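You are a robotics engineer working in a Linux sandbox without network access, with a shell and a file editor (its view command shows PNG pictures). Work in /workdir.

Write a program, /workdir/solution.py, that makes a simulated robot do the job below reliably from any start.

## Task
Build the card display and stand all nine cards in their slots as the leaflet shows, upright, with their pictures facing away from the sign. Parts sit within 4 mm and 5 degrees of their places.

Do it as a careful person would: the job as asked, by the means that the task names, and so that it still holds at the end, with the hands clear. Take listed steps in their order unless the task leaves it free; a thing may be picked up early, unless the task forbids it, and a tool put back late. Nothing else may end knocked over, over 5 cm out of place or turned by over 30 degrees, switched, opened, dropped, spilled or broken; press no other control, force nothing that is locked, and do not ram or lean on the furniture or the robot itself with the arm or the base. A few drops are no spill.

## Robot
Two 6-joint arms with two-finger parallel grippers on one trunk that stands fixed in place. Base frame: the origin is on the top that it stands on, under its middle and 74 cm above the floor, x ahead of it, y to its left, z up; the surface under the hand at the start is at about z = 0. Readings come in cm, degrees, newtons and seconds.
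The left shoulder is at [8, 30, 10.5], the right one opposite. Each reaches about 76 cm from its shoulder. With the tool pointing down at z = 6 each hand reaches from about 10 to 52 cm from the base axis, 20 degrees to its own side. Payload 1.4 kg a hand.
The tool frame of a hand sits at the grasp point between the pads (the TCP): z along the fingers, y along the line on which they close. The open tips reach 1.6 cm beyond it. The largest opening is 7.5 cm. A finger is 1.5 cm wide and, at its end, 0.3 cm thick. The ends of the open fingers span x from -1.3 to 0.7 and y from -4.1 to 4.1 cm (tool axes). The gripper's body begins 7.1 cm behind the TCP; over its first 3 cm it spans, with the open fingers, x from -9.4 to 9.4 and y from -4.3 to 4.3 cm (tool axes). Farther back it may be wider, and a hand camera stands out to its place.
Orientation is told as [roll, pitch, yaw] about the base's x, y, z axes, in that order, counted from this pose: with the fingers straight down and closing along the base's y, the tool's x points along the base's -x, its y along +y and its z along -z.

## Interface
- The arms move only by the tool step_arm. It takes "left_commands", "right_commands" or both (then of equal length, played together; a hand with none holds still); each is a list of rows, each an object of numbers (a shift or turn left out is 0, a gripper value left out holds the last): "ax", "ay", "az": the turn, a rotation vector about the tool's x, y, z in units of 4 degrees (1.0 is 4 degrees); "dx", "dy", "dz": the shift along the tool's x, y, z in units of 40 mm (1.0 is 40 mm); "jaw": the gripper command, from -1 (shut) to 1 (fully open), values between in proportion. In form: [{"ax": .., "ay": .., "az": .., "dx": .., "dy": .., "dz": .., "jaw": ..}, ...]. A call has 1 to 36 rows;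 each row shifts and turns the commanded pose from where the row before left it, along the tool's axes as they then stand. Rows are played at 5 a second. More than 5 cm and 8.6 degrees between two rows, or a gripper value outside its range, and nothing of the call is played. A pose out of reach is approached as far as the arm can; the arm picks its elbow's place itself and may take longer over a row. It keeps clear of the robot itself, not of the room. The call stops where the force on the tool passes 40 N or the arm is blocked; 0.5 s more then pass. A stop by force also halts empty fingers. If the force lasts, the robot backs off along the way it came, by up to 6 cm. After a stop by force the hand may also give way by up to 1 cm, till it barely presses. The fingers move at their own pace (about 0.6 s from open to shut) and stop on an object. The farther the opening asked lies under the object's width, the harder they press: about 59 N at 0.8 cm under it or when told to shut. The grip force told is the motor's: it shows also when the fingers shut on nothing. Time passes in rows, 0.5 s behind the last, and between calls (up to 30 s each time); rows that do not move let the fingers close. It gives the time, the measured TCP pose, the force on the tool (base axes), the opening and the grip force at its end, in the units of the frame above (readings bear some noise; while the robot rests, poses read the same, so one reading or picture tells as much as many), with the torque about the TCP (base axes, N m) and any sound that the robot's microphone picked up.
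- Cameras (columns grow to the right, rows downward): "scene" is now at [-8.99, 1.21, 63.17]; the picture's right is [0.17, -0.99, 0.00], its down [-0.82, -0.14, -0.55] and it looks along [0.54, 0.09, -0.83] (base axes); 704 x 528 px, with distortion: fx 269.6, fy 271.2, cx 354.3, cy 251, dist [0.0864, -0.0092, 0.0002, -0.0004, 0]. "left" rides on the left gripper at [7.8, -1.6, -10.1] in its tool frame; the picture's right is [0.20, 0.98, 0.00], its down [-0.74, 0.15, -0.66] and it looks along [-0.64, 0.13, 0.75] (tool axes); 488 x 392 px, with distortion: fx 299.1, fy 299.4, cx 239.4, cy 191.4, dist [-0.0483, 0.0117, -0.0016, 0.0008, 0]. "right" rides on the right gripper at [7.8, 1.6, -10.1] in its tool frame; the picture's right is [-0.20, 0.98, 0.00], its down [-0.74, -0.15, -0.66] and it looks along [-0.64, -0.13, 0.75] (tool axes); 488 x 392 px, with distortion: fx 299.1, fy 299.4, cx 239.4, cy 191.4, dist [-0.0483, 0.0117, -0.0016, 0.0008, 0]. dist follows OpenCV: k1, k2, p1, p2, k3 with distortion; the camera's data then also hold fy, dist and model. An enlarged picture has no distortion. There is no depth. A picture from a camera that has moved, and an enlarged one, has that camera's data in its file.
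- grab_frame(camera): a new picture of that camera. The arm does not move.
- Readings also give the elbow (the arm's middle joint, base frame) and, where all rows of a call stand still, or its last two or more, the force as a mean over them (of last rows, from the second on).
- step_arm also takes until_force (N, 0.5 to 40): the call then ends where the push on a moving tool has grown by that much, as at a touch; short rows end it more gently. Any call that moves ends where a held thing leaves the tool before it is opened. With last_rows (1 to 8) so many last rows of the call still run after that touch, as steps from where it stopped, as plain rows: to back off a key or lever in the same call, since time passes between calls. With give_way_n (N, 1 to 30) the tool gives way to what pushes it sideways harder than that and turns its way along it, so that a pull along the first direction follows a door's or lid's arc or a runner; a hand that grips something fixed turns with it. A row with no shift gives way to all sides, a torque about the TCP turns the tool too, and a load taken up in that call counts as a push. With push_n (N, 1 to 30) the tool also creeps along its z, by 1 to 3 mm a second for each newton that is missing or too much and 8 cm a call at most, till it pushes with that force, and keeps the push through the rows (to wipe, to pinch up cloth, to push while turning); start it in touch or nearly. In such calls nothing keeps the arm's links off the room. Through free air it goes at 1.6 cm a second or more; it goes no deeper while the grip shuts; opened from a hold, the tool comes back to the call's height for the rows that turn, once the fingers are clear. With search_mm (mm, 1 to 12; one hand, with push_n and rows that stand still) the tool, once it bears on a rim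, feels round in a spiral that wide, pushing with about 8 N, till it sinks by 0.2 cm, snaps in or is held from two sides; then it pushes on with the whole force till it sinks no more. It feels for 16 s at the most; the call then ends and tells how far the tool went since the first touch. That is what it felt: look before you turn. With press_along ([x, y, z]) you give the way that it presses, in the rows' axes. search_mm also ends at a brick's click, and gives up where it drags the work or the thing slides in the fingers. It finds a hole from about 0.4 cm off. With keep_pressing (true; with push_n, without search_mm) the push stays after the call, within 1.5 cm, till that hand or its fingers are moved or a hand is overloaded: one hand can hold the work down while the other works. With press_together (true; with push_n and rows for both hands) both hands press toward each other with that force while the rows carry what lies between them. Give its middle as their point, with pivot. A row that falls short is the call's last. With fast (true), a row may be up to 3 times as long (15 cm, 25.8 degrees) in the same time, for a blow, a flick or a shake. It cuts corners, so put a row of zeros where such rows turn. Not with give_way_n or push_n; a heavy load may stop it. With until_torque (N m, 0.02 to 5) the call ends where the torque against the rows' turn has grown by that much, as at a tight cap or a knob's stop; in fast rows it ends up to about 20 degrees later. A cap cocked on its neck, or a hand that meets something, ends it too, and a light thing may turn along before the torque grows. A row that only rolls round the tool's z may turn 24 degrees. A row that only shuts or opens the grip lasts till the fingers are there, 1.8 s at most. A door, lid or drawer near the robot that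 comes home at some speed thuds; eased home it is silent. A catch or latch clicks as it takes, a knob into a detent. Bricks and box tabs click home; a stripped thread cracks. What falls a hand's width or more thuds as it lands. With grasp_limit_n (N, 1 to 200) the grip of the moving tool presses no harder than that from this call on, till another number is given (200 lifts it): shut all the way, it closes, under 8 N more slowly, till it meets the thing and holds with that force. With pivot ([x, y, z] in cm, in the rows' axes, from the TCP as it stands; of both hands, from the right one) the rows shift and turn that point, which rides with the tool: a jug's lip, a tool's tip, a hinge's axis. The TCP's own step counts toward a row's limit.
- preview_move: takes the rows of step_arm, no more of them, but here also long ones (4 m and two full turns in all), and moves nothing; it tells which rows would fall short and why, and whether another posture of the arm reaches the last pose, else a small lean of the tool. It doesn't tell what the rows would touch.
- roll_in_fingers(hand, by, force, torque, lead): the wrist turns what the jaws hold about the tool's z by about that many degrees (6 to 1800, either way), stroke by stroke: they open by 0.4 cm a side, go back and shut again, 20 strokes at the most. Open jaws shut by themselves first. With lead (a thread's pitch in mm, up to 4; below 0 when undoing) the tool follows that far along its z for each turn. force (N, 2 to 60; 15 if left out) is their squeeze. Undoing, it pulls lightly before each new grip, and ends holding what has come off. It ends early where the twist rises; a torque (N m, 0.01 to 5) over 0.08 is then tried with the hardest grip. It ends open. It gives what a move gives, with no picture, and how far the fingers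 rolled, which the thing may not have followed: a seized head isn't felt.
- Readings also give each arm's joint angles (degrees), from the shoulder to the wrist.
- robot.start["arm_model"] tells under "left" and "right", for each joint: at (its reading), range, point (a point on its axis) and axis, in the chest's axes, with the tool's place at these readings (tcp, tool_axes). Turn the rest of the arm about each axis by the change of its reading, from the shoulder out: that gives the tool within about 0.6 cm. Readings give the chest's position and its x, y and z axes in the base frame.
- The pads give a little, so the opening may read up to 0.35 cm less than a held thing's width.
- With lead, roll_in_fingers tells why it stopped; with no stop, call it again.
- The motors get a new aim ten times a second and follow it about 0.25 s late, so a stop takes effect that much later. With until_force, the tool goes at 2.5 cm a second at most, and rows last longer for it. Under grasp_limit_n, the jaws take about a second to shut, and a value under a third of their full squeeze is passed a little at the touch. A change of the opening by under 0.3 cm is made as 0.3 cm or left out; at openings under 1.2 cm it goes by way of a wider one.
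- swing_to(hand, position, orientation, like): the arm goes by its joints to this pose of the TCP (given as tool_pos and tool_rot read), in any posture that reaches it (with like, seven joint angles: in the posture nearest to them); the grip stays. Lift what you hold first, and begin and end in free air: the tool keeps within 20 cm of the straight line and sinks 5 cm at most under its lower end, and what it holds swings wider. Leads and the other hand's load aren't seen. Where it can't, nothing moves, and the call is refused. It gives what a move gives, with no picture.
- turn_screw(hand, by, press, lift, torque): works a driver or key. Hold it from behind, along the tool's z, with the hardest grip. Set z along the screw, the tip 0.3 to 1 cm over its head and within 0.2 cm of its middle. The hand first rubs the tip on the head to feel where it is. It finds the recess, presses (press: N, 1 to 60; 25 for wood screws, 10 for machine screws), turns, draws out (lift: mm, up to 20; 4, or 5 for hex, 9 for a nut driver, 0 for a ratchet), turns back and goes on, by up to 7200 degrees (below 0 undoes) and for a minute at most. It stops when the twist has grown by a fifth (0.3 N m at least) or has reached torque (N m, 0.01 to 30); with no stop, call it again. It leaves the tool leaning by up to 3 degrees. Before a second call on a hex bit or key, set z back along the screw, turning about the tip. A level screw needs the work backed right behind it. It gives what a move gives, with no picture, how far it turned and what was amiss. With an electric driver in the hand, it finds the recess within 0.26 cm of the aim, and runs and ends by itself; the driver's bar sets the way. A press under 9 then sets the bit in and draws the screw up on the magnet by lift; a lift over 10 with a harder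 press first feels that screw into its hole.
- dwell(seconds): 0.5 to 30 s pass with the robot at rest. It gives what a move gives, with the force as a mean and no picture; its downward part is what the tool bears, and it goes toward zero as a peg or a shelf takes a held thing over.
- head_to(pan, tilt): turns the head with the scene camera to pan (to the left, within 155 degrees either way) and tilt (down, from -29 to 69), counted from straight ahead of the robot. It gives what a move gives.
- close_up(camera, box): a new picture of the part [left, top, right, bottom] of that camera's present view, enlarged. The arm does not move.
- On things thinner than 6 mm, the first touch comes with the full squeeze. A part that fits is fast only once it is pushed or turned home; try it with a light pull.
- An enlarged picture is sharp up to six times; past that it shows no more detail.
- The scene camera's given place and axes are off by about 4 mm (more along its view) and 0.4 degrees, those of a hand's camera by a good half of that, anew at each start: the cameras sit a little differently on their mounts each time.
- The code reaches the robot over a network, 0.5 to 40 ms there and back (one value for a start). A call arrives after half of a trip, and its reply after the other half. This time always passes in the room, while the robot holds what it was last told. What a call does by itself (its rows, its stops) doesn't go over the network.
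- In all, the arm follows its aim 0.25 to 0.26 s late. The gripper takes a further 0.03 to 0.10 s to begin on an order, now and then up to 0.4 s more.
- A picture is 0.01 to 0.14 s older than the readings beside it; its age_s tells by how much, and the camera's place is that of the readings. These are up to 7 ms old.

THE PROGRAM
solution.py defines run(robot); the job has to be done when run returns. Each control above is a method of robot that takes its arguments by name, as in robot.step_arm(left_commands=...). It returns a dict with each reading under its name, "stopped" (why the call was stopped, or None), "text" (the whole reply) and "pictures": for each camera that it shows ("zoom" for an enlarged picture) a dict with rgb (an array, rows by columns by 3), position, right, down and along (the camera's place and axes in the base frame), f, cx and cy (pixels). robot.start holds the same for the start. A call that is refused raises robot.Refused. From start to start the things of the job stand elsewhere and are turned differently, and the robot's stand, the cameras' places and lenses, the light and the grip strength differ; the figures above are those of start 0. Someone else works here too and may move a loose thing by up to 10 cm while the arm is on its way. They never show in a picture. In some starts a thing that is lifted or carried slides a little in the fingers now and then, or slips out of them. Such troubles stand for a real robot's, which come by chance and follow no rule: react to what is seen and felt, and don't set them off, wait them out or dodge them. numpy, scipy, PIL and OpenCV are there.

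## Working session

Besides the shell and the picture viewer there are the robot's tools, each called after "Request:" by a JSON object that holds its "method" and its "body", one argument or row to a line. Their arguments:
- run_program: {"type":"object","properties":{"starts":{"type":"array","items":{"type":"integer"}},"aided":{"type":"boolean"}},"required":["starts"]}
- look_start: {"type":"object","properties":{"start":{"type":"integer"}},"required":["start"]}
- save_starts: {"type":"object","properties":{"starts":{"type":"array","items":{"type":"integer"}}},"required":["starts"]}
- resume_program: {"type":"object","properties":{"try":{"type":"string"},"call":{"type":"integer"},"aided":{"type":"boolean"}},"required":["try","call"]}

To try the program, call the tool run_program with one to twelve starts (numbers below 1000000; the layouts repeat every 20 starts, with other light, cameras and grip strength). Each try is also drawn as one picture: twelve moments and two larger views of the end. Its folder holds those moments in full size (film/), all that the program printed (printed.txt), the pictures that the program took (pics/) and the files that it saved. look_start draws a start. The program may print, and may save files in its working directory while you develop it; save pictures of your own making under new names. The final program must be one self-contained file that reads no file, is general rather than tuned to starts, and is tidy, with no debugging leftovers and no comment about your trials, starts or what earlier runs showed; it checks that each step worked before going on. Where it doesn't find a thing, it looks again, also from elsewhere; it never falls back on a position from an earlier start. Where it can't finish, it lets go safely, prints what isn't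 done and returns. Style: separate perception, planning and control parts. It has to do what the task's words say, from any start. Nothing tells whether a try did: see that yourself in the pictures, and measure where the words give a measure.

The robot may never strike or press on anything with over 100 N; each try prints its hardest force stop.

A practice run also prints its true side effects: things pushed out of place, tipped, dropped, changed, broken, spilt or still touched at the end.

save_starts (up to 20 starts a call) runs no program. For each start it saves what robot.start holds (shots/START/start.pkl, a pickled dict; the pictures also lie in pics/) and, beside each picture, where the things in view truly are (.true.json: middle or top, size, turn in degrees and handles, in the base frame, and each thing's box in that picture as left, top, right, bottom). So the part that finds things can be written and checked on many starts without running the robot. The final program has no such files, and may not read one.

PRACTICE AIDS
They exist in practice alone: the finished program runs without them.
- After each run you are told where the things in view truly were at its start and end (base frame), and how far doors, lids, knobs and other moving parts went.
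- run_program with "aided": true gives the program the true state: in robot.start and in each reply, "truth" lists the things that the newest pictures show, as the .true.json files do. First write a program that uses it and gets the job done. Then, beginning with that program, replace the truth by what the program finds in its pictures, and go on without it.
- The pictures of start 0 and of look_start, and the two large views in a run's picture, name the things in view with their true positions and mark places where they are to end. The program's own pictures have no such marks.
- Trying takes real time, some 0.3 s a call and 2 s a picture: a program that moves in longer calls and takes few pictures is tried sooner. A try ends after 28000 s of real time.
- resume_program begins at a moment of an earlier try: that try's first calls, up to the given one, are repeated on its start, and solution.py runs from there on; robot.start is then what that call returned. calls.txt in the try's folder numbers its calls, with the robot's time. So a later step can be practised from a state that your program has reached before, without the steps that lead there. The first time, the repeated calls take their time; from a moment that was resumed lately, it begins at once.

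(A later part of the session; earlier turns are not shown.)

```bash
cd /workdir; cat src/40_perception.py | sed -n 1,470p
```

```text
# ======================================================================================
# Perception
# ======================================================================================

def spread(tilt, yaw, across, up):
    """Standard deviations of a pose: degrees about x and y, and z; cm along x and y, and z."""
    return np.array([tilt * DEG, tilt * DEG, yaw * DEG, across, across, up])


class Frame:
    """A pose relative to a parent, with six unknowns in the filter."""

    def __init__(self, world, name, parent, local, shape=None):
        self.name, self.parent, self.local, self.shape = name, parent, local, shape
        self.known = True
        self.depth = 0.0        # how deep a part stands in what holds it
        self.width = 0.0        # how thick it is where it was last gripped
        self.homes = []         # poses, each with its depth, into which it may fall back from the fingers
        self.unknowns = slice(6 * len(world.frames), 6 * len(world.frames) + 6)
        world.frames.append(self)

    def pose(self):
        return self.parent.pose() @ self.local if self.parent else self.local

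    def twists(self):
        """The world twist that each unknown gives to this frame."""
        return adjoint(self.pose())

    def nudge(self, change):
        self.local = self.local @ pose(change[3:], change[:3])

    def lineage(self):
        return [self] + (self.parent.lineage() if self.parent else [])


class Joints(Frame):
    """Six errors of an arm's joint readings. Several of these add up in one arm."""

    def __init__(self, world, name, parent, arm):
        super().__init__(world, name, parent, np.zeros(6))
        self.arm = arm

    def pose(self):
        return self.arm.true_tool(self.arm.joints)

    def twists(self):
        _, points, axes = self.arm.chain.links(self.arm.joints)
        return adjoint(self.arm.stand()) @ np.vstack([axes.T, np.cross(points, axes).T]) * DEG

    def nudge(self, change):
        self.local = self.local + change


class ArmModel:
    """Where an arm truly is, given its readings.

    These err by an angle in each joint and by a shift, such that they are about right at the start.
    The mount's position holds that shift, and its turn how far the arm leans on its foot.
    """

    def __init__(self, world, start, hand):
        self.world, self.hand, self.chain = world, hand, Chain(start, hand)
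        self.read, self.opening = read_pose(start[hand + "_tool_pos"], start[hand + "_tool_rot"]), OPEN
        self.given_camera = inverse(self.read) @ camera_pose(start["pictures"][hand])
        self.lens, self.balance = Lens(start["pictures"][hand]), np.ones(3)
        self.links = link_balls(np.sign(self.given_camera[1, 3]))
        self.mount = world.add(hand + " mount", None, pose(self.chain.foot), spread(0.6, 0.01, 3.0, 2.0))
        self.zeros = Joints(world, hand + " zeros", self.mount, self)
        self.tool = Joints(world, hand + " play", self.zeros, self)
        world.doubt(self.zeros, np.array([0.3, 0.5, 0.5, 3.5, 2.0, 3.0]))
        world.narrow(adjoint(inverse(self.read))[3:] @ world.twists(self.tool) / 0.2)
        world.doubt(self.tool, JOINT_PLAY)
        self.camera = world.add(hand + " camera", self.tool, self.given_camera, spread(0.2, 0.2, 0.17, 0.3))

    def posture(self, read):
        """The true joint angles at which the tool's pose reads so."""
        return self.chain.solve(shifted(read, self.mount.local[:3, 3] - self.chain.foot)) + self.zeros.local + self.tool.local

    def reading(self, joints):
        return shifted(self.chain.tool(joints - self.zeros.local - self.tool.local), self.chain.foot - self.mount.local[:3, 3])

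    @property
    def joints(self):
        return self.posture(self.read)

    def stand(self):
        result = self.mount.local.copy()
        result[:3, 3] = self.chain.foot - result[:3, :3] @ self.chain.foot
        return result

    def true_tool(self, joints):
        return self.stand() @ self.chain.tool(joints)

    def solve(self, tool):
        return self.chain.solve(inverse(self.stand()) @ tool)

    def slack(self, joints):
        """Degrees left to the nearest limit. The joints have limits, and so have their readings."""
        both = np.stack([joints, self.chain.solve(self.reading(joints))])
        low, high = np.array([TRUE_LOW, self.chain.low]), np.array([TRUE_HIGH, self.chain.high])
        both = np.moveaxis(both, 0, -2)
        left = np.minimum(both - low, high - both)
        bends = both[..., 2] * DEG - self.chain.forearm_rise
        left[..., 2] = np.minimum(left[..., 2], 65 * (np.cos(LEAST_BENDS) - np.cos(bends)))
        return left.min((-2, -1))

    def held(self):
        return next((frame for frame in self.world.frames if frame.shape and frame.parent is self.tool), None)

    def load(self):
        """Points on what the arm carries, in its tool's frame."""
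        part = self.held()
        return transform(part.local, part.shape.skin) if part else None

    def moved_to(self, read):
        """The part of the error that changes with posture is forgotten as the arm moves on."""
        way = np.abs(self.posture(read) - self.joints).max()
        self.read = read
        if way > 0.15:
            keep = 0.97 * np.exp(-way / 30)
            self.tool.local = self.tool.local * keep
            self.world.fade(self.tool, keep, JOINT_PLAY)

    def balls(self, joints, opening):
        """Balls (x, y, z, radius) in the world that cover the arm; the fingers' come last."""
        frames = self.chain.links(joints)[0]
        parts = self.links + [finger_balls(opening)]
        centres = np.concatenate([transform(self.stand() @ frame, part[:, :3])
                                  for frame, part in zip(frames + frames[-1:], parts)], -2)
        return centres, np.concatenate(parts)[:, 3]

    def finger_planes(self):
        """The fingers and the plate behind them as convex solids in the tool frame."""
        solids = []
        for side in (-1, 1):
            corners = [(x, side * (self.opening / 2 + out), z) for z, *edges in FINGER_OUTLINE[::5]
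                       for x in edges for out in (0, finger_thickness(z))]
            solids.append(np.unique(ConvexHull(corners).equations.round(6), axis=0))
        plate = [(x, y, z) for x in (-9.6, 1.5) for y in (-7, 7) for z in (-10, -6.4)]
        return solids + [np.unique(ConvexHull(plate).equations.round(6), axis=0)]


# The arms turn only over the table in front, keep their elbows about over their feet, and are never quite stretched.
LEAST_BENDS = np.array([12.7, 9.0]) * DEG      # of the elbow, truly and as read; near there slack is a matter of reach
TRUE_LOW, TRUE_HIGH = np.array([-40, -32, 26.5, -89.5, 1, -119]), np.array([105, 118, 175, 89.5, 179, 119])
JOINT_PLAY = np.array([0.06, 0.08, 0.1, 0.12, 0.12, 0.15])
MOST_FRAMES = 32


class World:
    """All frames, and one covariance over their unknowns."""

    def __init__(self, start):
        self.frames = []
        self.covariance = np.zeros((6 * MOST_FRAMES, 6 * MOST_FRAMES))
        self.arms = {hand: ArmModel(self, start, hand) for hand in ("left", "right")}

    def add(self, name, parent, local, deviations, shape=None):
        frame = Frame(self, name, parent, local, shape)
        self.doubt(frame, deviations)
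        return frame

    def things(self):
        return [frame for frame in self.frames if frame.shape and all(member.known for member in frame.lineage())]

    def tools(self):
        return [arm.tool for arm in self.arms.values()]

    def roots(self):
        """The things that stand on the table or are held."""
        return [thing for thing in self.things() if not (thing.parent and thing.parent.shape)]

    def family(self, root):
        return [frame for frame in self.frames if frame.shape and frame.known | (frame is root) and root in frame.lineage()]

    def doubt(self, frame, deviations):
        """Forget what was learnt about a frame."""
        self.fade(frame, 0.0, deviations)

    def fade(self, frame, keep, deviations):
        self.covariance[frame.unknowns] *= keep
        self.covariance[:, frame.unknowns] *= keep
        self.loosen(frame, deviations * np.sqrt(1 - keep * keep))

    def loosen(self, frame, deviations, about=np.eye(4)):
        """Allow for a motion that was not seen, along and about the axes of a pose within the frame."""
        modes = adjoint(about) * deviations
        self.covariance[frame.unknowns, frame.unknowns] += modes @ modes.T

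    def narrow(self, rows):
        """Take it as known that these errors are about zero, to within one."""
        cross = self.covariance @ rows.T
        self.covariance -= cross @ np.linalg.solve(np.eye(len(rows)) + rows @ cross, cross.T)

    def attach(self, frame, parent, local, deviations):
        frame.parent, frame.local = parent, local
        self.doubt(frame, deviations)

    def detach(self, frame):
        """From now on a frame no longer moves with its parent."""
        change = np.eye(len(self.covariance))
        change[frame.unknowns] = adjoint(inverse(frame.pose())) @ self.twists(frame)
        frame.parent, frame.local, self.covariance = None, frame.pose(), change @ self.covariance @ change.T

    def relabel(self, frame, turn):
        """Give a symmetric thing's frame another of its equal poses."""
        frame.local, change = frame.local @ turn, adjoint(inverse(turn))
        self.covariance[frame.unknowns] = change @ self.covariance[frame.unknowns]
        self.covariance[:, frame.unknowns] = self.covariance[:, frame.unknowns] @ change.T

    def twists(self, frame):
        result = np.zeros((6, len(self.covariance)))
        for member in frame.lineage():
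            result[:, member.unknowns] = member.twists()
        return result

    def errors(self, frame, reference, where, tolerances):
        """Rows that turn the unknowns into a frame's error relative to another, at a pose and in tolerances."""
        return adjoint(inverse(where)) @ (self.twists(frame) - self.twists(reference)) / tolerances[:, None]

    def doubt_of(self, errors):
        """The standard deviation of these errors in the worst direction."""
        return np.sqrt(np.linalg.eigvalsh(errors @ self.covariance @ errors.T)[-1])

    def shaky(self, thing):
        """Whether it is so open how a thing leans in what holds it that it is best fitted by itself."""
        first = thing.unknowns.start
        return thing not in self.roots() and self.covariance[first, first] > (1.5 * DEG) ** 2

    def snapshot(self):
        return [frame.local for frame in self.frames], self.covariance.copy()

    def restore(self, snapshot, change=None):
        for frame, local in zip(self.frames, snapshot[0]):
            frame.local = local
            if change is not None:
                frame.nudge(change[frame.unknowns])
        self.covariance = snapshot[1].copy()

    def boxes(self, things):
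        """The things' boxes, as world poses and half sizes."""
        return (np.concatenate([thing.pose() @ thing.shape.boxes for thing in things] + [np.zeros((0, 4, 4))]),
                np.concatenate([thing.shape.halves for thing in things] + [np.zeros((0, 3))]))


def camera_pose(picture):
    result = from_axes(*(np.array(picture[key], float) for key in ("right", "down", "along", "position")))
    return pose(result[:3, 3], turn_of(result))


class Lens:
    def __init__(self, picture):
        self.focal = np.array([picture["f"], picture.get("fy", picture["f"])])
        self.centre = np.array([picture["cx"], picture["cy"]])
        self.distortion = np.array(picture.get("dist", np.zeros(5)))
        self.size = np.array(picture["rgb"].shape[1::-1])

    def project(self, points):
        """Pixels of points in the camera's frame; far outside for those behind it."""
        depth = points[..., 2:]
        flat = np.where(depth > 1, points[..., :2] / np.maximum(depth, 1), 9.0)
        k1, k2, p1, p2, _ = self.distortion
        x, y = flat[..., 0], flat[..., 1]
        r2 = np.minimum(x * x + y * y, 2.0)
        gain = 1 + r2 * (k1 + r2 * k2)
        bent = np.stack([x * gain + 2 * p1 * x * y + p2 * (r2 + 2 * x * x),
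                         y * gain + 2 * p2 * x * y + p1 * (r2 + 2 * y * y)], -1)
        return self.centre + self.focal * bent

    def inside(self, pixels, border=3):
        return np.all((pixels > border) & (pixels < self.size - 1 - border), -1)


def chroma(rgb):
    """Colour apart from brightness."""
    rgb = np.asarray(rgb, np.float32) + 8
    total = rgb.sum(-1)
    return np.stack([(rgb[..., 0] - rgb[..., 1]) / total, (rgb[..., 1] - rgb[..., 2]) / total], -1)


def likeness(rgb, paints):
    """From 0 to 1: how much these colours look like the paints with these numbers."""
    wanted = np.array(list(COLOURS.values()), np.float32)[paints]
    reference = chroma(wanted)
    tolerance = 0.035 + 0.22 * np.linalg.norm(reference, axis=-1)
    off = np.linalg.norm(chroma(rgb) - reference, axis=-1) / tolerance
    brighter = np.log((rgb.sum(-1) + 24) / (wanted.sum(-1) + 24))
    return np.exp(-0.5 * (off ** 2 + (np.maximum(np.abs(brighter + 0.1) - 0.5, 0) / 0.25) ** 2))


SHARPEST, MOST_ZOOM = 0.033, 6.0       # the shapes are not exact enough for fewer cm to a pixel


class Sight(Lens):
    """What a hand camera would show of these points, enlarged as far as they allow."""

    def __init__(self, arm, points=None):
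        lens, self.camera, self.box = arm.lens, arm.camera, None
        self.focal, self.centre, self.distortion, self.size = lens.focal, lens.centre, lens.distortion, lens.size
        if points is None:
            return
        seen = transform(inverse(arm.camera.pose()), points)
        pixels = np.clip(lens.project(seen), 0, lens.size - 1)
        zoom = min((lens.size / (np.ptp(pixels, axis=0) * 1.15 + 16)).min(), MOST_ZOOM,
                   seen[:, 2].mean() / lens.focal[0] / SHARPEST)
        if zoom > 1.2:
            half = lens.size / zoom / 2
            middle = np.clip((pixels.min(0) + pixels.max(0)) / 2, half, lens.size - half)
            self.box = [int(edge) for edge in np.r_[middle - half, middle + half]]
            self.focal, self.centre = lens.focal * zoom, (lens.centre - self.box[:2]) * zoom


class View(Lens):
    """One picture of a hand camera."""

    def __init__(self, world, arm, picture):
        super().__init__(picture)
        self.camera = arm.camera
        self.rgb = cv2.GaussianBlur(picture["rgb"].astype(np.float32), (0, 0), 0.7) * np.float32(arm.balance)
        pixels = np.stack(np.meshgrid(*(np.arange(4, size + 8, 8) for size in self.size), indexing="ij"), -1)
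        rays = np.c_[(pixels.reshape(-1, 2) - self.centre) / self.focal, np.ones(pixels.size // 2)]
        self.rays, self.cells = rays, pixels.shape[:2]
        self.blocked = hidden_by_arms(world, self.camera, transform(self.camera.pose(), 40 * rays)).reshape(self.cells)

    def covered_by(self, world, things):
        camera, (poses, halves) = self.camera.pose(), world.boxes(things)
        far = transform(camera, 200 * self.rays)
        return hidden_by_boxes(camera[:3, 3], far, poses, halves + 0.3).any(1).reshape(self.cells)

    def shows(self, pixels, covered=False):
        cells = (np.clip(pixels, 0, self.size - 1) / 8).astype(int)
        return self.inside(pixels) & ~(self.blocked | covered)[cells[..., 0], cells[..., 1]]

    def colours(self, pixels):
        if not pixels.size:
            return np.zeros(pixels.shape[:-1] + (3,), np.float32)
        pixels = np.clip(pixels, -9, 2000).astype(np.float32)
        return cv2.remap(self.rgb, pixels[..., 0], pixels[..., 1], cv2.INTER_LINEAR, borderMode=cv2.BORDER_REPLICATE)


def hidden_by_boxes(eye, points, poses, halves):
    """For each point and box: does the box lie between the eye and the point?"""
    to_box = inverse(poses)
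    origin, way = transform(to_box, eye[None]), (points - eye) @ np.swapaxes(to_box[:, :3, :3], 1, 2)
    way = np.where(np.abs(way) < 1e-9, 1e-9, way)
    a, b = (-halves[:, None] - origin) / way, (halves[:, None] - origin) / way
    near, far = np.minimum(a, b).max(-1), np.maximum(a, b).min(-1)
    return ((near < far) & (near < 1) & (far > 0)).T


def hidden_by_planes(eye, points, planes, margin):
    height, rate = planes[:, :3] @ eye + planes[:, 3] - margin, (points - eye) @ planes[:, :3].T
    crossing = -height / np.where(np.abs(rate) < 1e-9, 1e-9, rate)
    near, far = np.where(rate < 0, crossing, 0).max(1), np.where(rate >= 0, crossing, 1).min(1)
    return near < np.minimum(far, 1)


def hidden_by_balls(eye, points, centres, radii):
    way = points - eye
    length = np.linalg.norm(way, axis=1, keepdims=True)
    along = np.clip(way / length @ (centres - eye).T, 0, length)
    across = np.sum((centres - eye) ** 2, 1) - 2 * along * (way / length @ (centres - eye).T) + along ** 2
    return (across < radii ** 2).any(1)


def hidden_by_arms(world, camera, points):
    eye, hidden = camera.pose()[:3, 3], np.zeros(len(points), bool)
    for arm in world.arms.values():
        to_tool = inverse(arm.tool.pose())
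        for planes in arm.finger_planes()[:3 if camera is arm.camera else 2]:
            hidden |= hidden_by_planes(transform(to_tool, eye[None])[0], transform(to_tool, points), planes, 0.2)
        centres, radii = arm.balls(arm.joints, arm.opening)
        count = 6 + 8 + 4 if camera is arm.camera else sum(map(len, arm.links))
        hidden |= hidden_by_balls(eye, points, centres[:count], radii[:count] + 0.2)
    return hidden


def outline_edges(shape, eye):
    """The edges of a shape, and the outlines of its round pieces as seen from the eye."""
    edges = [shape.edges]
    for x, y, bottom, top, radius, top_radius in shape.tubes:
        towards = (eye - (x, y, 0)) * (1, 1, 0)
        share = min(radius / np.linalg.norm(towards), 0.9)
        for side in (-1, 1):
            out = share * unit(towards) + side * np.sqrt(1 - share ** 2) * np.cross(Z, unit(towards))
            a, b = (x, y, bottom) + radius * out, (x, y, top) + top_radius * out
            edges.append(np.r_[a, b, unit(out + 0.05 * unit(towards)), unit(out - 0.05 * unit(towards)),
                               PAINTS.index(shape.paint), -1, 1][None])
    return np.vstack(edges)


PIXEL_ERROR, SHAPE_ERROR = 0.35, 0.03


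class Samples:
    """Points on the edges that a view should show, each with a direction across its edge.

    That direction points into the part along an outline, and to the brighter face along a
    crease or the rim of a hole (signed). Pixels, rates and weights are filled in by place().
    """

    def __init__(self, world, view, things, spacing):
        self.view, self.things = view, things
        camera = view.camera.pose()
        rows = [self.on_thing(thing, camera, spacing) for thing in things]
        self.owner = np.repeat(np.arange(len(things)), [len(row) for row in rows])
        self.rows = np.vstack(rows)
        self.place(world)
        keep = view.inside(self.pixels) & ~hidden_by_arms(world, view.camera, self.points)
        blockers = world.things()
        poses, halves = world.boxes(blockers)
        box_owner = np.repeat(np.arange(len(blockers)), [len(b.shape.boxes) for b in blockers])
        owner = np.array([blockers.index(thing) for thing in things])[self.owner[keep]]
        own = owner[:, None] == box_owner
        nearer = self.points[keep] + 0.3 * unit(camera[:3, 3] - self.points[keep])
        keep[keep] = ~((hidden_by_boxes(camera[:3, 3], self.lifted[keep], poses, halves) & own)
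                       | (hidden_by_boxes(camera[:3, 3], nearer, poses, halves + 0.06) & ~own)).any(1)
        self.rows, self.owner = self.rows[keep], self.owner[keep]
        self.paint, self.signed, self.weight = self.rows[:, 12].astype(int), self.rows[:, 13] > 0, self.rows[:, 14]
        self.place(world)

    def on_thing(self, thing, camera, spacing):
        to_camera = inverse(camera) @ thing.pose()
        eye = inverse(to_camera)[:3, 3]
        edges = outline_edges(thing.shape, eye)
        edges = edges[edges[:, 14] > 0]
        depth = np.maximum(transform(to_camera, (edges[:, :3] + edges[:, 3:6]) / 2)[:, 2], 6)
        sight = unit(eye - (edges[:, :3] + edges[:, 3:6]) / 2)
        pixels = np.linalg.norm(np.cross(edges[:, 3:6] - edges[:, :3], sight), axis=1) * self.view.focal[0] / depth
        counts = np.where(pixels > 3, np.ceil(pixels / np.maximum(spacing, np.sqrt(pixels) / 2)), 0).astype(int)
        share = np.concatenate([(np.arange(count) + 0.5) / count for count in counts] + [[]])
        edges, numbers = np.repeat(edges, counts, 0), np.repeat(np.arange(len(edges)), counts)
        a, b, face, other, paint, hole, weight = np.split(edges, [3, 6, 9, 12, 13, 14], 1)
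        points = a + share[:, None] * (b - a)
        sight = unit(eye - points)
        facing, other_facing = (np.sum(sight * f, 1, keepdims=True) for f in (face, other))
        crease = (np.minimum(facing, other_facing) > 0.05) & (hole == 0)
        up = thing.pose()[2, :3]
        brighter = (face - other) @ up[:, None]
        signed = (crease & (np.abs(brighter) > 0.6)) | (hole == 1)
        shaded = np.where((brighter > 0) | (hole > 0), other, face)
        inward = np.where(crease | (hole > 0), -shaded, -unit(face + other))
        weight = weight * np.where(crease & ~signed, 0.3, 1.0)
        seen = np.where(hole > 0, facing > 0.15, np.maximum(facing, other_facing) > 0)[:, 0]
        lift = np.where(hole > 0, 0.02 * face, np.where(hole < 0, 0.14, 0.02) * (face + other))
        return np.c_[points, unit(b - a), inward, lift, paint, signed, weight, numbers][seen]

    def place(self, world):
        """Where the samples fall in the picture, and how the unknowns shift them across their edges."""
        poses = np.array([thing.pose() for thing in self.things])[self.owner]
        self.points, along, inward, lift = (np.einsum("nij,nj->ni", poses[:, :3, :3], self.rows[:, k:k + 3])
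                                            for k in (0, 3, 6, 9))
        self.points += poses[:, :3, 3]
        self.lifted = self.points + lift
        to_camera = inverse(self.view.camera.pose())
        self.pixels = self.view.project(transform(to_camera, self.points))
        slopes = np.stack([self.view.project(transform(to_camera, self.points + 0.01 * axis)) - self.pixels
                           for axis in (X, Y, Z)], -1) / 0.01
        self.along = unit(np.einsum("nij,nj->ni", slopes, along))
        across = self.along[:, ::-1] * (1, -1)
        self.across = across * np.where(np.einsum("ni,nij,nj->n", across, slopes, inward) < 0, -1, 1)[:, None]
        gradient = np.einsum("ni,nij->nj", self.across, slopes)
        strides = np.maximum(1, SHARPEST * np.linalg.norm(gradient, axis=1, keepdims=True))     # close by, pixels are too fine
        self.across, gradient = self.across * strides, gradient / strides
        self.per_twist = np.c_[np.cross(self.points, gradient), gradient]

    def trust(self):
        """The inverse of each sample's variance. Samples on one edge share that edge's error."""
        _, edge, counts = np.unique(1000 * self.owner + self.rows[:, 15], return_inverse=True, return_counts=True)
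```

```bash
cd /workdir; cat src/40_perception.py | sed -n 470,750p; cat dev/show.py; grep -n '^def ' dev/tools.py
```

```text
        _, edge, counts = np.unique(1000 * self.owner + self.rows[:, 15], return_inverse=True, return_counts=True)
        shared = counts[edge] / 2 * SHAPE_ERROR ** 2 * np.sum(self.per_twist[:, 3:] ** 2, 1)
        return self.weight / (PIXEL_ERROR ** 2 * max(1.0, self.weight.sum() / 70) + shared)

    def rates(self, world):
        camera = world.twists(self.view.camera)
        result = np.zeros((len(self.rows), camera.shape[1]))
        for number, thing in enumerate(self.things):
            result[self.owner == number] = self.per_twist[self.owner == number] @ (world.twists(thing) - camera)
        return result

    def profiles(self, reach, step):
        """Offsets across the edges, the contrast there, and how much it looks like the edge sought."""
        extra = round(2 / step)
        offsets = np.arange(-round(reach / step) - extra, round(reach / step) + extra + 1) * step
        track = self.pixels[:, None] + offsets[:, None] * self.across[:, None]
        colours = sum(self.view.colours(track + k * self.along[:, None]) for k in (-1.2, 0, 1.2)) / 3
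        half = extra // 2
        inner, outer = colours[:, extra + half:-extra + half], colours[:, extra - half:-extra - half]
        change = inner - outer
        contrast = np.where(self.signed[:, None], change.mean(-1), np.sqrt((change ** 2).mean(-1)))
        level = np.sqrt((inner + outer).mean(-1) / 2 + 20)
        match = likeness(colours[:, 2 * extra:], self.paint[:, None])
        strength = np.tanh(np.maximum(contrast, 0) / (1.3 * level)) * (0.3 + 0.7 * match)
        return offsets[extra:-extra], contrast, strength * self.view.inside(track[:, extra:-extra], 1)

    def candidates(self, reach):
        """For each sample the edges nearby, to a fraction of a pixel, and their strengths."""
        offsets, contrast, strength = self.profiles(reach, 0.5)
        before, here, after = contrast[:, :-2], contrast[:, 1:-1], contrast[:, 2:]
        peak = (here > before) & (here >= after)
        fraction = 0.5 * (before - after) / np.minimum(before - 2 * here + after, -1e-6)
        return offsets[1:-1] + 0.5 * np.where(peak, fraction, 0), np.where(peak, strength[:, 1:-1], 0)


def search_modes(samples, rates, state, reach, random):
    """Try many states, in ever closer rounds, for the one that lays the samples on edges."""
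    offsets, _, strength = samples.profiles(reach, 1.0)
    chosen = random.permutation(len(rates))[:260]
    rates, strength, weight = rates[chosen], strength[chosen], samples.weight[chosen]
    rows, best = np.arange(len(chosen)), np.zeros((1, rates.shape[1]))
    for width, blur in ((0.45, 0.16), (0.25, 0.1), (0.12, 0.06), (0.06, 0.03), (0.03, 0.0), (0.015, 0.0)):
        blur = max(1.0, blur * reach)
        cone = -0.5 * np.abs(np.arange(-int(2 * blur), int(2 * blur) + 1)) / blur
        field = np.maximum(ndimage.grey_dilation(strength, structure=0.7 * cone[None]), 0) - 0.5 * strength.mean()
        scatter = np.linalg.inv(np.eye(rates.shape[1]) / 2 + rates.T @ rates / len(rates) / (width * reach) ** 2)
        tries = np.repeat(best, 2400 // len(best), 0)
        steps = random.standard_normal(tries.shape) * random.uniform(0.15, 0.8, (len(tries), 1))
        tries = np.vstack([best, tries + steps @ np.linalg.cholesky(scatter).T])
        columns = np.clip(np.rint(tries @ rates.T - offsets[0]), 0, len(offsets) - 1).astype(int)
        score = field[rows, columns] @ weight / weight.sum() - 0.004 * np.sum((tries + state) ** 2, 1)
        best = tries[np.argsort(-score)[:12]]
    return best[0]


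EDGE_BIAS = 0.3        # light and blur make things look this many pixels fatter or thinner


def refine_modes(samples, rates, state, tolerances):
    """Robust least squares on the nearest edges. Gives the step and the information gained."""
    offsets, strength = samples.candidates(2 + 2 * tolerances[0])
    rows, step = np.arange(len(rates)), np.zeros(rates.shape[1])
    trust = samples.trust()
    for tolerance in np.repeat(tolerances, 2):
        misses = offsets - (rates @ step)[:, None]
        merit = strength / (1 + (misses / tolerance) ** 2) ** 2
        nearest = merit.argmax(1)
        weight = trust * merit[rows, nearest]
        apart = rates - weight @ rates / (weight.sum() + 1 / EDGE_BIAS ** 2)
        information = apart.T @ (rates * weight[:, None])
        step += np.linalg.solve(information + np.eye(len(step)),
                                apart.T @ (weight * misses[rows, nearest]) - state - step)
    return step, information


class Fit:
    """How well each thing's edges were found in a view."""

    def __init__(self, samples, surprise):
        offsets, strength = samples.candidates(2.0)
        found = np.minimum((strength * (np.abs(offsets) < 1.0)).max(1, initial=0) / 0.5, 1)
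        sure = samples.weight * (samples.weight > 0.4)
        self.total, self.overall = sure.sum(), (sure * found).sum() / max(sure.sum(), 1e-6)
        self.merit = self.total * (self.overall - 0.45)
        self.good = self.total >= 12 and self.overall > 0.55 and surprise < 6
        self.matches = {}
        for number, thing in enumerate(samples.things):
            weights = sure * ((samples.owner == number) | (thing.parent not in samples.things))
            if weights.sum() >= 12:
                self.matches[thing] = self.good * (weights @ found) / weights.sum()


def fit_view(world, view, things, seed=0):
    """Correct the world by the edges of these things in a view; leave it alone if they aren't found."""
    random, before = np.random.default_rng(seed), world.snapshot()
    samples = Samples(world, view, things, 5.0)
    if len(samples.rows) < 12:
        return Fit(samples, 0.0)
    values, vectors = np.linalg.eigh(world.covariance)
    root = vectors * np.sqrt(np.maximum(values, 0))
    _, sizes, modes = np.linalg.svd(samples.rates(world) @ root / np.sqrt(len(samples.rows)), full_matrices=False)
    modes = root @ modes[:max(1, np.sum(sizes > 0.01))].T
    state, reach = np.zeros(modes.shape[1]), min(3.5 * np.linalg.norm(sizes), 45.0)
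    while reach > 2.5:
        state += search_modes(samples, samples.rates(world) @ modes, state, reach + 2, random)
        world.restore(before, modes @ state)
        samples, reach = Samples(world, view, things, 5.0), reach / 3 if reach > 14 else 0
        if len(samples.rows) < 12:
            world.restore(before)
            return Fit(samples, 0.0)
    for tolerances in ((2.5, 1.6), (1.2, 0.8)):
        step, information = refine_modes(samples, samples.rates(world) @ modes, state, tolerances)
        state += step
        world.restore(before, modes @ state)
        samples.place(world)
    fit = Fit(samples, np.sqrt(max(state @ state - len(state), 0)))
    if fit.good:
        world.covariance -= modes @ (np.eye(len(state)) - np.linalg.inv(np.eye(len(state)) + information)) @ modes.T
    else:
        world.restore(before)
    return fit



SEARCH_X, SEARCH_Y = np.arange(-10.0, 105.0), np.arange(-80.0, 60.0)


def colour_search(world, view, root, things, count):
    """Where on the table the colours in a view suggest these things, kept as they are about their root."""
    to_camera, to_root = inverse(view.camera.pose()), inverse(root.pose())
    spots = np.vstack([np.c_[transform(to_root @ thing.pose(), thing.shape.spots[:, :3]), thing.shape.spots[:, 3:]]
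                       for thing in things])
    spots[:, 2] = np.round(spots[:, 2])
    cells = np.stack(np.meshgrid(SEARCH_X, SEARCH_Y, indexing="ij"), -1).reshape(-1, 2)
    others = [thing for thing in world.things() if thing not in things]
    covered = {paint: view.covered_by(world, [thing for thing in others
                                              if likeness(np.array(COLOURS[thing.shape.paint]), int(paint)) > 0.03])
               for paint in np.unique(spots[:, 3])}
    maps = {}
    for height, paint in np.unique(spots[:, 2:4], axis=0):
        pixels = view.project(transform(to_camera, np.c_[cells, np.full(len(cells), height)]))
        shown = view.shows(pixels, covered[paint])
        match = np.zeros(len(cells), np.float32)
        match[shown] = likeness(view.colours(pixels[None, shown])[0], int(paint)) - 0.3
        match = cv2.dilate(match.reshape(len(SEARCH_X), -1), np.ones((2, 2))) if height > 5 else match
        maps[height, paint] = np.pad(match.reshape(len(SEARCH_X), -1), 40)
    yaws = np.arange(0, 360, 5) * DEG
    scores = np.zeros((len(yaws), len(SEARCH_X), len(SEARCH_Y)), np.float32)
    for score, yaw in zip(scores, yaws):
        steps = np.rint(transform(pose(turn=yaw * Z), spots[:, :3])[:, :2]).astype(int) + 40
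        for (i, j), (height, paint, weight) in zip(steps, spots[:, 2:]):
            score += weight * maps[height, paint][i:i + len(SEARCH_X), j:j + len(SEARCH_Y)]
    scores = ndimage.gaussian_filter(scores, 0.6, mode="wrap") / (0.7 * np.maximum(spots[:, 4], 0).sum())
    peaks = np.argwhere((scores == ndimage.maximum_filter(scores, (7, 5, 5), mode="wrap")) & (scores > 0.12))
    peaks = peaks[np.argsort(-scores[tuple(peaks.T)])[:count]]
    return [(pose((SEARCH_X[i], SEARCH_Y[j], root.pose()[2, 3]), yaws[k] * Z), scores[k, i, j]) for k, i, j in peaks]


CELL, DIRECTIONS = 0.3, 12        # of the maps in which outlines are sought
NEARBY, LONGEST = 60, 50          # in cells: how far a thing is sought from a point, and how far it reaches from its middle


def edge_maps(world, view, thing, centre, height):
    """A view laid out flat at this height round a point: for each direction, how strong the edges across it are."""
    offsets = np.arange(-NEARBY - LONGEST, NEARBY + LONGEST + 1) * CELL
    points = np.stack(np.broadcast_arrays(centre[0] + offsets[:, None], centre[1] + offsets, height), -1)
    pixels = view.project(transform(inverse(view.camera.pose()), points))
    flat = np.sqrt(view.colours(pixels) + 10)
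    slopes = np.stack(np.gradient(flat, axis=(0, 1)), -1)
    angles = np.arange(DIRECTIONS) * np.pi / DIRECTIONS
    across = np.linalg.norm(slopes @ np.array([np.cos(angles), np.sin(angles)]), axis=2)
    strength = np.tanh(np.maximum(across - 1.5 * np.roll(across, DIRECTIONS // 2, -1), 0) / 1.2)
    strength = ndimage.maximum_filter(strength, (2, 2, 1))
    strength = ndimage.gaussian_filter(strength, (0.7, 0.7, 0)) - ndimage.uniform_filter(strength, (9, 9, 1))
    others = [other for other in world.things() if other is not thing and other.shape.weight]
    shown = ndimage.binary_erosion(view.shows(pixels, view.covered_by(world, others)), iterations=2)
    return np.moveaxis(strength * shown[..., None], -1, 0).astype(np.float32)


def outline_search(world, view, thing, rests, centre, count):
    """Where near a point the edges in a view suggest a loose part, lying in one of these ways but turned any way."""
    maps, found, size = {}, [], 2 * NEARBY + 1
    yaws = np.arange(0, 360, 3) * DEG
    for rest in rests:
        edges = outline_edges(thing.shape, transform(inverse(rest), 99 * Z[None] + 0.1)[0])
        faces = edges[:, 6:12].reshape(-1, 2, 3) @ rest[2, :3]
        on_top = (faces.max(1) > 0.5) | (edges[:, 13] < 0)
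        spots = []
        for a, b in zip(transform(rest, edges[on_top, :3]), transform(rest, edges[on_top, 3:6])):
            if abs(b[2] - a[2]) < 0.4:
                steps = line(a, b, 2 * int(np.linalg.norm(b - a) / 1.5) + 3)[1::2]
                spots += [(*step[:2], np.round(2 * step[2]) / 2, np.arctan2(*(b - a)[1::-1]) + np.pi / 2) for step in steps]
        spots = np.array(spots)
        for height in set(spots[:, 2]) - set(maps):
            maps[height] = edge_maps(world, view, thing, centre, height)
        scores = np.zeros((len(yaws), size, size), np.float32)
        for score, yaw in zip(scores, yaws):
            cells = np.rint(transform(pose(turn=yaw * Z), spots[:, :3])[:, :2] / CELL).astype(int) + LONGEST
            directions = np.rint((spots[:, 3] + yaw) / np.pi * DIRECTIONS).astype(int) % DIRECTIONS
            for (i, j), height, direction in zip(cells, spots[:, 2], directions):
                score += maps[height][direction, i:i + size, j:j + size]
        for k, i, j in np.argwhere((scores == ndimage.maximum_filter(scores, 7, mode="wrap")) & (scores > 0.6 * scores.max())):
            place = np.r_[centre[:2] + (np.array([i, j]) - NEARBY) * CELL, 0]
            found.append((scores[k, i, j] / len(spots), pose(place, yaws[k] * Z) @ rest))
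    return sorted(found, key=lambda each: -each[0])[:count]


def best_fit(world, view, thing, guesses, deviations, least=0.6):
    """Try a thing at each of these local poses, and keep the one that fits the view best, if any does.

    The deviations go by the world's axes for a thing on the table, by the tool's for a held one, else by its own.
    """
    before, things = world.snapshot(), world.family(thing)
    best, best_state, best_merit = None, before, 0.0
    for guess in guesses:
        thing.local = guess
        level = inverse(guess) @ pose(transform(guess, thing.shape.middle[None])[0])
        world.loosen(thing, deviations, level if not thing.parent else np.eye(4) if thing.parent.shape else inverse(guess))
        fit = fit_view(world, view, things)
        if fit.good and fit.total > 30 and fit.overall > least and fit.merit > best_merit:
            best, best_state, best_merit = fit, world.snapshot(), fit.merit
        world.restore(before)
    world.restore(best_state)
    return best


def twin_merits(world, view, part):
    """How well a view shows a part each way round."""
    before, merits = world.snapshot(), []
    for twin in part.shape.twins:
        world.relabel(part, twin)
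        merits.append(fit_view(world, view, [part]).merit)
        world.restore(before)
    return np.array(merits)


def floor_under(world, part, where):
    """The height of the table, tray or base that most of a part at this pose lies over."""
    poses, halves = world.boxes([thing for thing in world.things() if thing is not part])
    tops = poses[:, 2, 3] + np.sum(np.abs(poses[:, 2, :3]) * halves, 1)
    points = transform(where, part.shape.skin)
    over = hidden_by_boxes(99999 * Z, points * (1, 1, 0), poses[tops < 2.7], halves[tops < 2.7])
    return np.percentile((over * tops[tops < 2.7]).max(1, initial=0), 60)


def locate_part(world, view, part, near):
    """Look round a point for a part that has been moved aside or has fallen. Gives its fit, if it is found."""
    last, shape, guesses = part.pose(), part.shape, []
    for _, guess in outline_search(world, view, part, shifted(shape.rests, 0.5 * Z), near, 14):
        to_eye = (view.camera.pose() - guess)[:3, 3]
        if abs(guess[2, 0]) > 0.5 or guess[:3, 0] @ last[:3, 0] > 0:      # a sign rolls; it does not turn end for end
            guesses.append(shifted(guess, (floor_under(world, part, guess) - 0.5) * to_eye / to_eye[2]))
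    guesses = [home for home, _ in part.homes] + [guess @ twin for guess in guesses[:6] for twin in shape.twins]
    fit = refit(world, view, part, guesses, spread(2.0, 2.5, 0.6, 0.3))
    if fit:
        part.depth = max([depth for home, depth in part.homes if np.abs(part.pose() - home).max() < 0.7], default=0.0)
    return fit


def locate(world, view, thing, count=4):
    """Look for a thing that may be anywhere on the table. Gives its fit, if it is found."""
    guesses = colour_search(world, view, thing, world.family(thing), count)
    return refit(world, view, thing, [guess for guess, score in guesses if score > 0.6 * guesses[0][1]],
                 spread(0.7 if thing.name == "leaflet" else 0.03, 3.5, 1.2, 0.03))


def refit(world, view, thing, guesses, deviations):
    """Put a thing at the best of these poses in the world, if a view shows enough of it there."""
    before, parent, known = world.snapshot(), thing.parent, thing.known
    thing.known = True
    world.attach(thing, None, thing.pose(), np.zeros(6))
    fit = best_fit(world, view, thing, guesses, deviations, 0.72 if thing.shape.weight else 0.6)
    if fit and fit.total > 45 and fit.merit > (22 if thing.shape.weight else 12):
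        return fit
    thing.parent, thing.known = parent, known
    world.restore(before)
    return None
from tools import *
run,cols,s=sys.argv[1],int(sys.argv[2]),float(sys.argv[3]);ims=[];b=bench_of(run)
for n in sys.argv[4:]:
    _,a,v=load_look(run,int(n.rstrip('rb')),not n.endswith('b'),b)
    im=raw(v,s) if n.endswith('r') else overlay(b.world,v,s=s);cv2.putText(im,n+a.hand[0],(4,16),0,.55,(0,255,255),2);ims.append(im)
grid(ims,cols=cols)
6:def load(f):
10:def grid(ims,out='/workdir/view/a.png',cols=2):
16:def rundir(r): return sorted(glob.glob(f'/workdir/runs/{r}')+glob.glob(f'/workdir/runs/{r}_*'))[-1]
20:def bench_of(run): return Bench(Dummy(pickle.load(open(rundir(run)+'/start.pkl','rb'))))
21:def load_look(run,n,after=True,b=None):
27:def looks_of(run): return sorted(int(os.path.basename(f)[:-4]) for f in glob.glob(rundir(run)+'/looks/*.pkl'))
28:def raw(v,s=1): return cv2.resize(np.clip(v.rgb[:,:,::-1],0,255).astype(np.uint8),None,fx=s,fy=s,interpolation=cv2.INTER_CUBIC)
29:def rectify(v,frame,xr,yr,s=30,step=1):
39:def load_cp(run,name):
41:def binding(w,arm,q,opening,ignore=()):
48:def plays(run):
```

```bash
cd /workdir/dev; python3 show.py 045_start44 3 1.1 244 252 252r 258 258r 270; cp ../view/a.png ../view/b.png; dev=1; head -45 ../runs/045_start48/log.txt | cut -c1-150
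```

```text
> get_to_know t=0
  [6] look right z1.0 
  [8] look right z1.0 base 95/0.96 green tray 375/0.91
  [10] look right z1.0 base 55/0.66 green tray 211/0.88
  [12] look right z1.0 base 94/0.96
  [14] look right z1.0 base 232/0.86 white tray 177/0.76 green tray 196/0.90
  [17] look right z1.0 base 64/0.85 green tray 535/0.87
  [19] look right z1.0 base 260/0.87 white tray 81/0.82 green tray 351/0.75
  [21] look right z1.0 white tray 617/0.62
  [23] look right z1.0 base 215/0.79 white tray 60/0.83
  [26] look right z1.0 base 77/0.56 green tray 390/0.93
  [28] look right z1.0 base 128/0.86 green tray 12/0.91
  [30] look right z1.0 base 236/0.16X white tray 77/0.92 green tray 34/0.96
  [35] look left z1.0 base 242/0.70 white tray 301/0.08X green tray 268/0.80
  [38] look left z1.0 base 228/0.79 white tray 319/0.11X green tray 171/0.82
  [40] look left z1.0 white tray 712/0.81
  [43] look left z1.0 base 241/0.86 white tray 131/0.82 green tray 246/0.62
    way 2.8 7
  [46] look left z1.0 base 60/0.37X white tray 657/0.88
    way 2.8 6
  [48] look left z1.0 base 238/0.74 white tray 362/0.35X green tray 180/0.46X
  [50] look left z1.0 base 259/0.90 white tray 35/0.14X green tray 400/0.74
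checkpoint get_to_know54 54
> set_base t=19
base at [ 44.26  -8.71 126.38] to [ 39.66 -10.5   62.36] 104.62541479856719
  [56] look right z1.0 base 89/0.24X green tray 434/0.80
TROUBLE Astray the base is not where it should be
  [60] look right z1.0 base 282/0.13X green tray 234/0.76
  [62] look right z1.0 base 271/0.16X white tray 100/0.15X green tray 59/0.77
  [64] look right z1.0 base 171/0.25X white tray 30/0.06X green tray 299/0.84
> set_base t=22
base at [ 46.68  -5.67 126.03] to [ 39.7  -10.62  62.14] 113.97084868901898
  [66] look left z1.0 base 90/0.64 white tray 245/0.24X
    doubt 1.05
  [67] look left z1.4 base 101/0.53X white tray 166/0.29X
    doubt 1.05
  approach left base way 20 moved [-0.01  0.02  0.  ] match 0.0
  wall [ 0.    0.11 -0.26]
  closed 1.48 of 1.52
   drag [ 46.69  -5.64 126.02] [ 46.68  -5.67 126.03] [ 0.   -0.03 -0.04] z 0.07 1.48
   drag [ 46.74  -5.62 125.84] [ 46.53  -5.84 124.18] [-0.2   0.28  0.12] z 0.08 1.5
   drag [ 46.7   -5.77 123.99] [ 46.39  -6.01 122.37] [-0.4   0.47  0.22] z 0.03 1.5
   drag [ 46.7   -6.02 121.66] [ 46.24  -6.18 120.6 ] [-0.51  0.32  0.21] z 0.04 1.5
   drag [ 46.71  -6.2  119.74] [ 46.1   -6.35 118.86] [-0.58 -0.05  0.13] z 0.06 1.5
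   drag [ 46.69  -6.36 118.03] [ 45.95  -6.51 117.15] [-0.65 -0.56  0.  ] z 0.06 1.5
```

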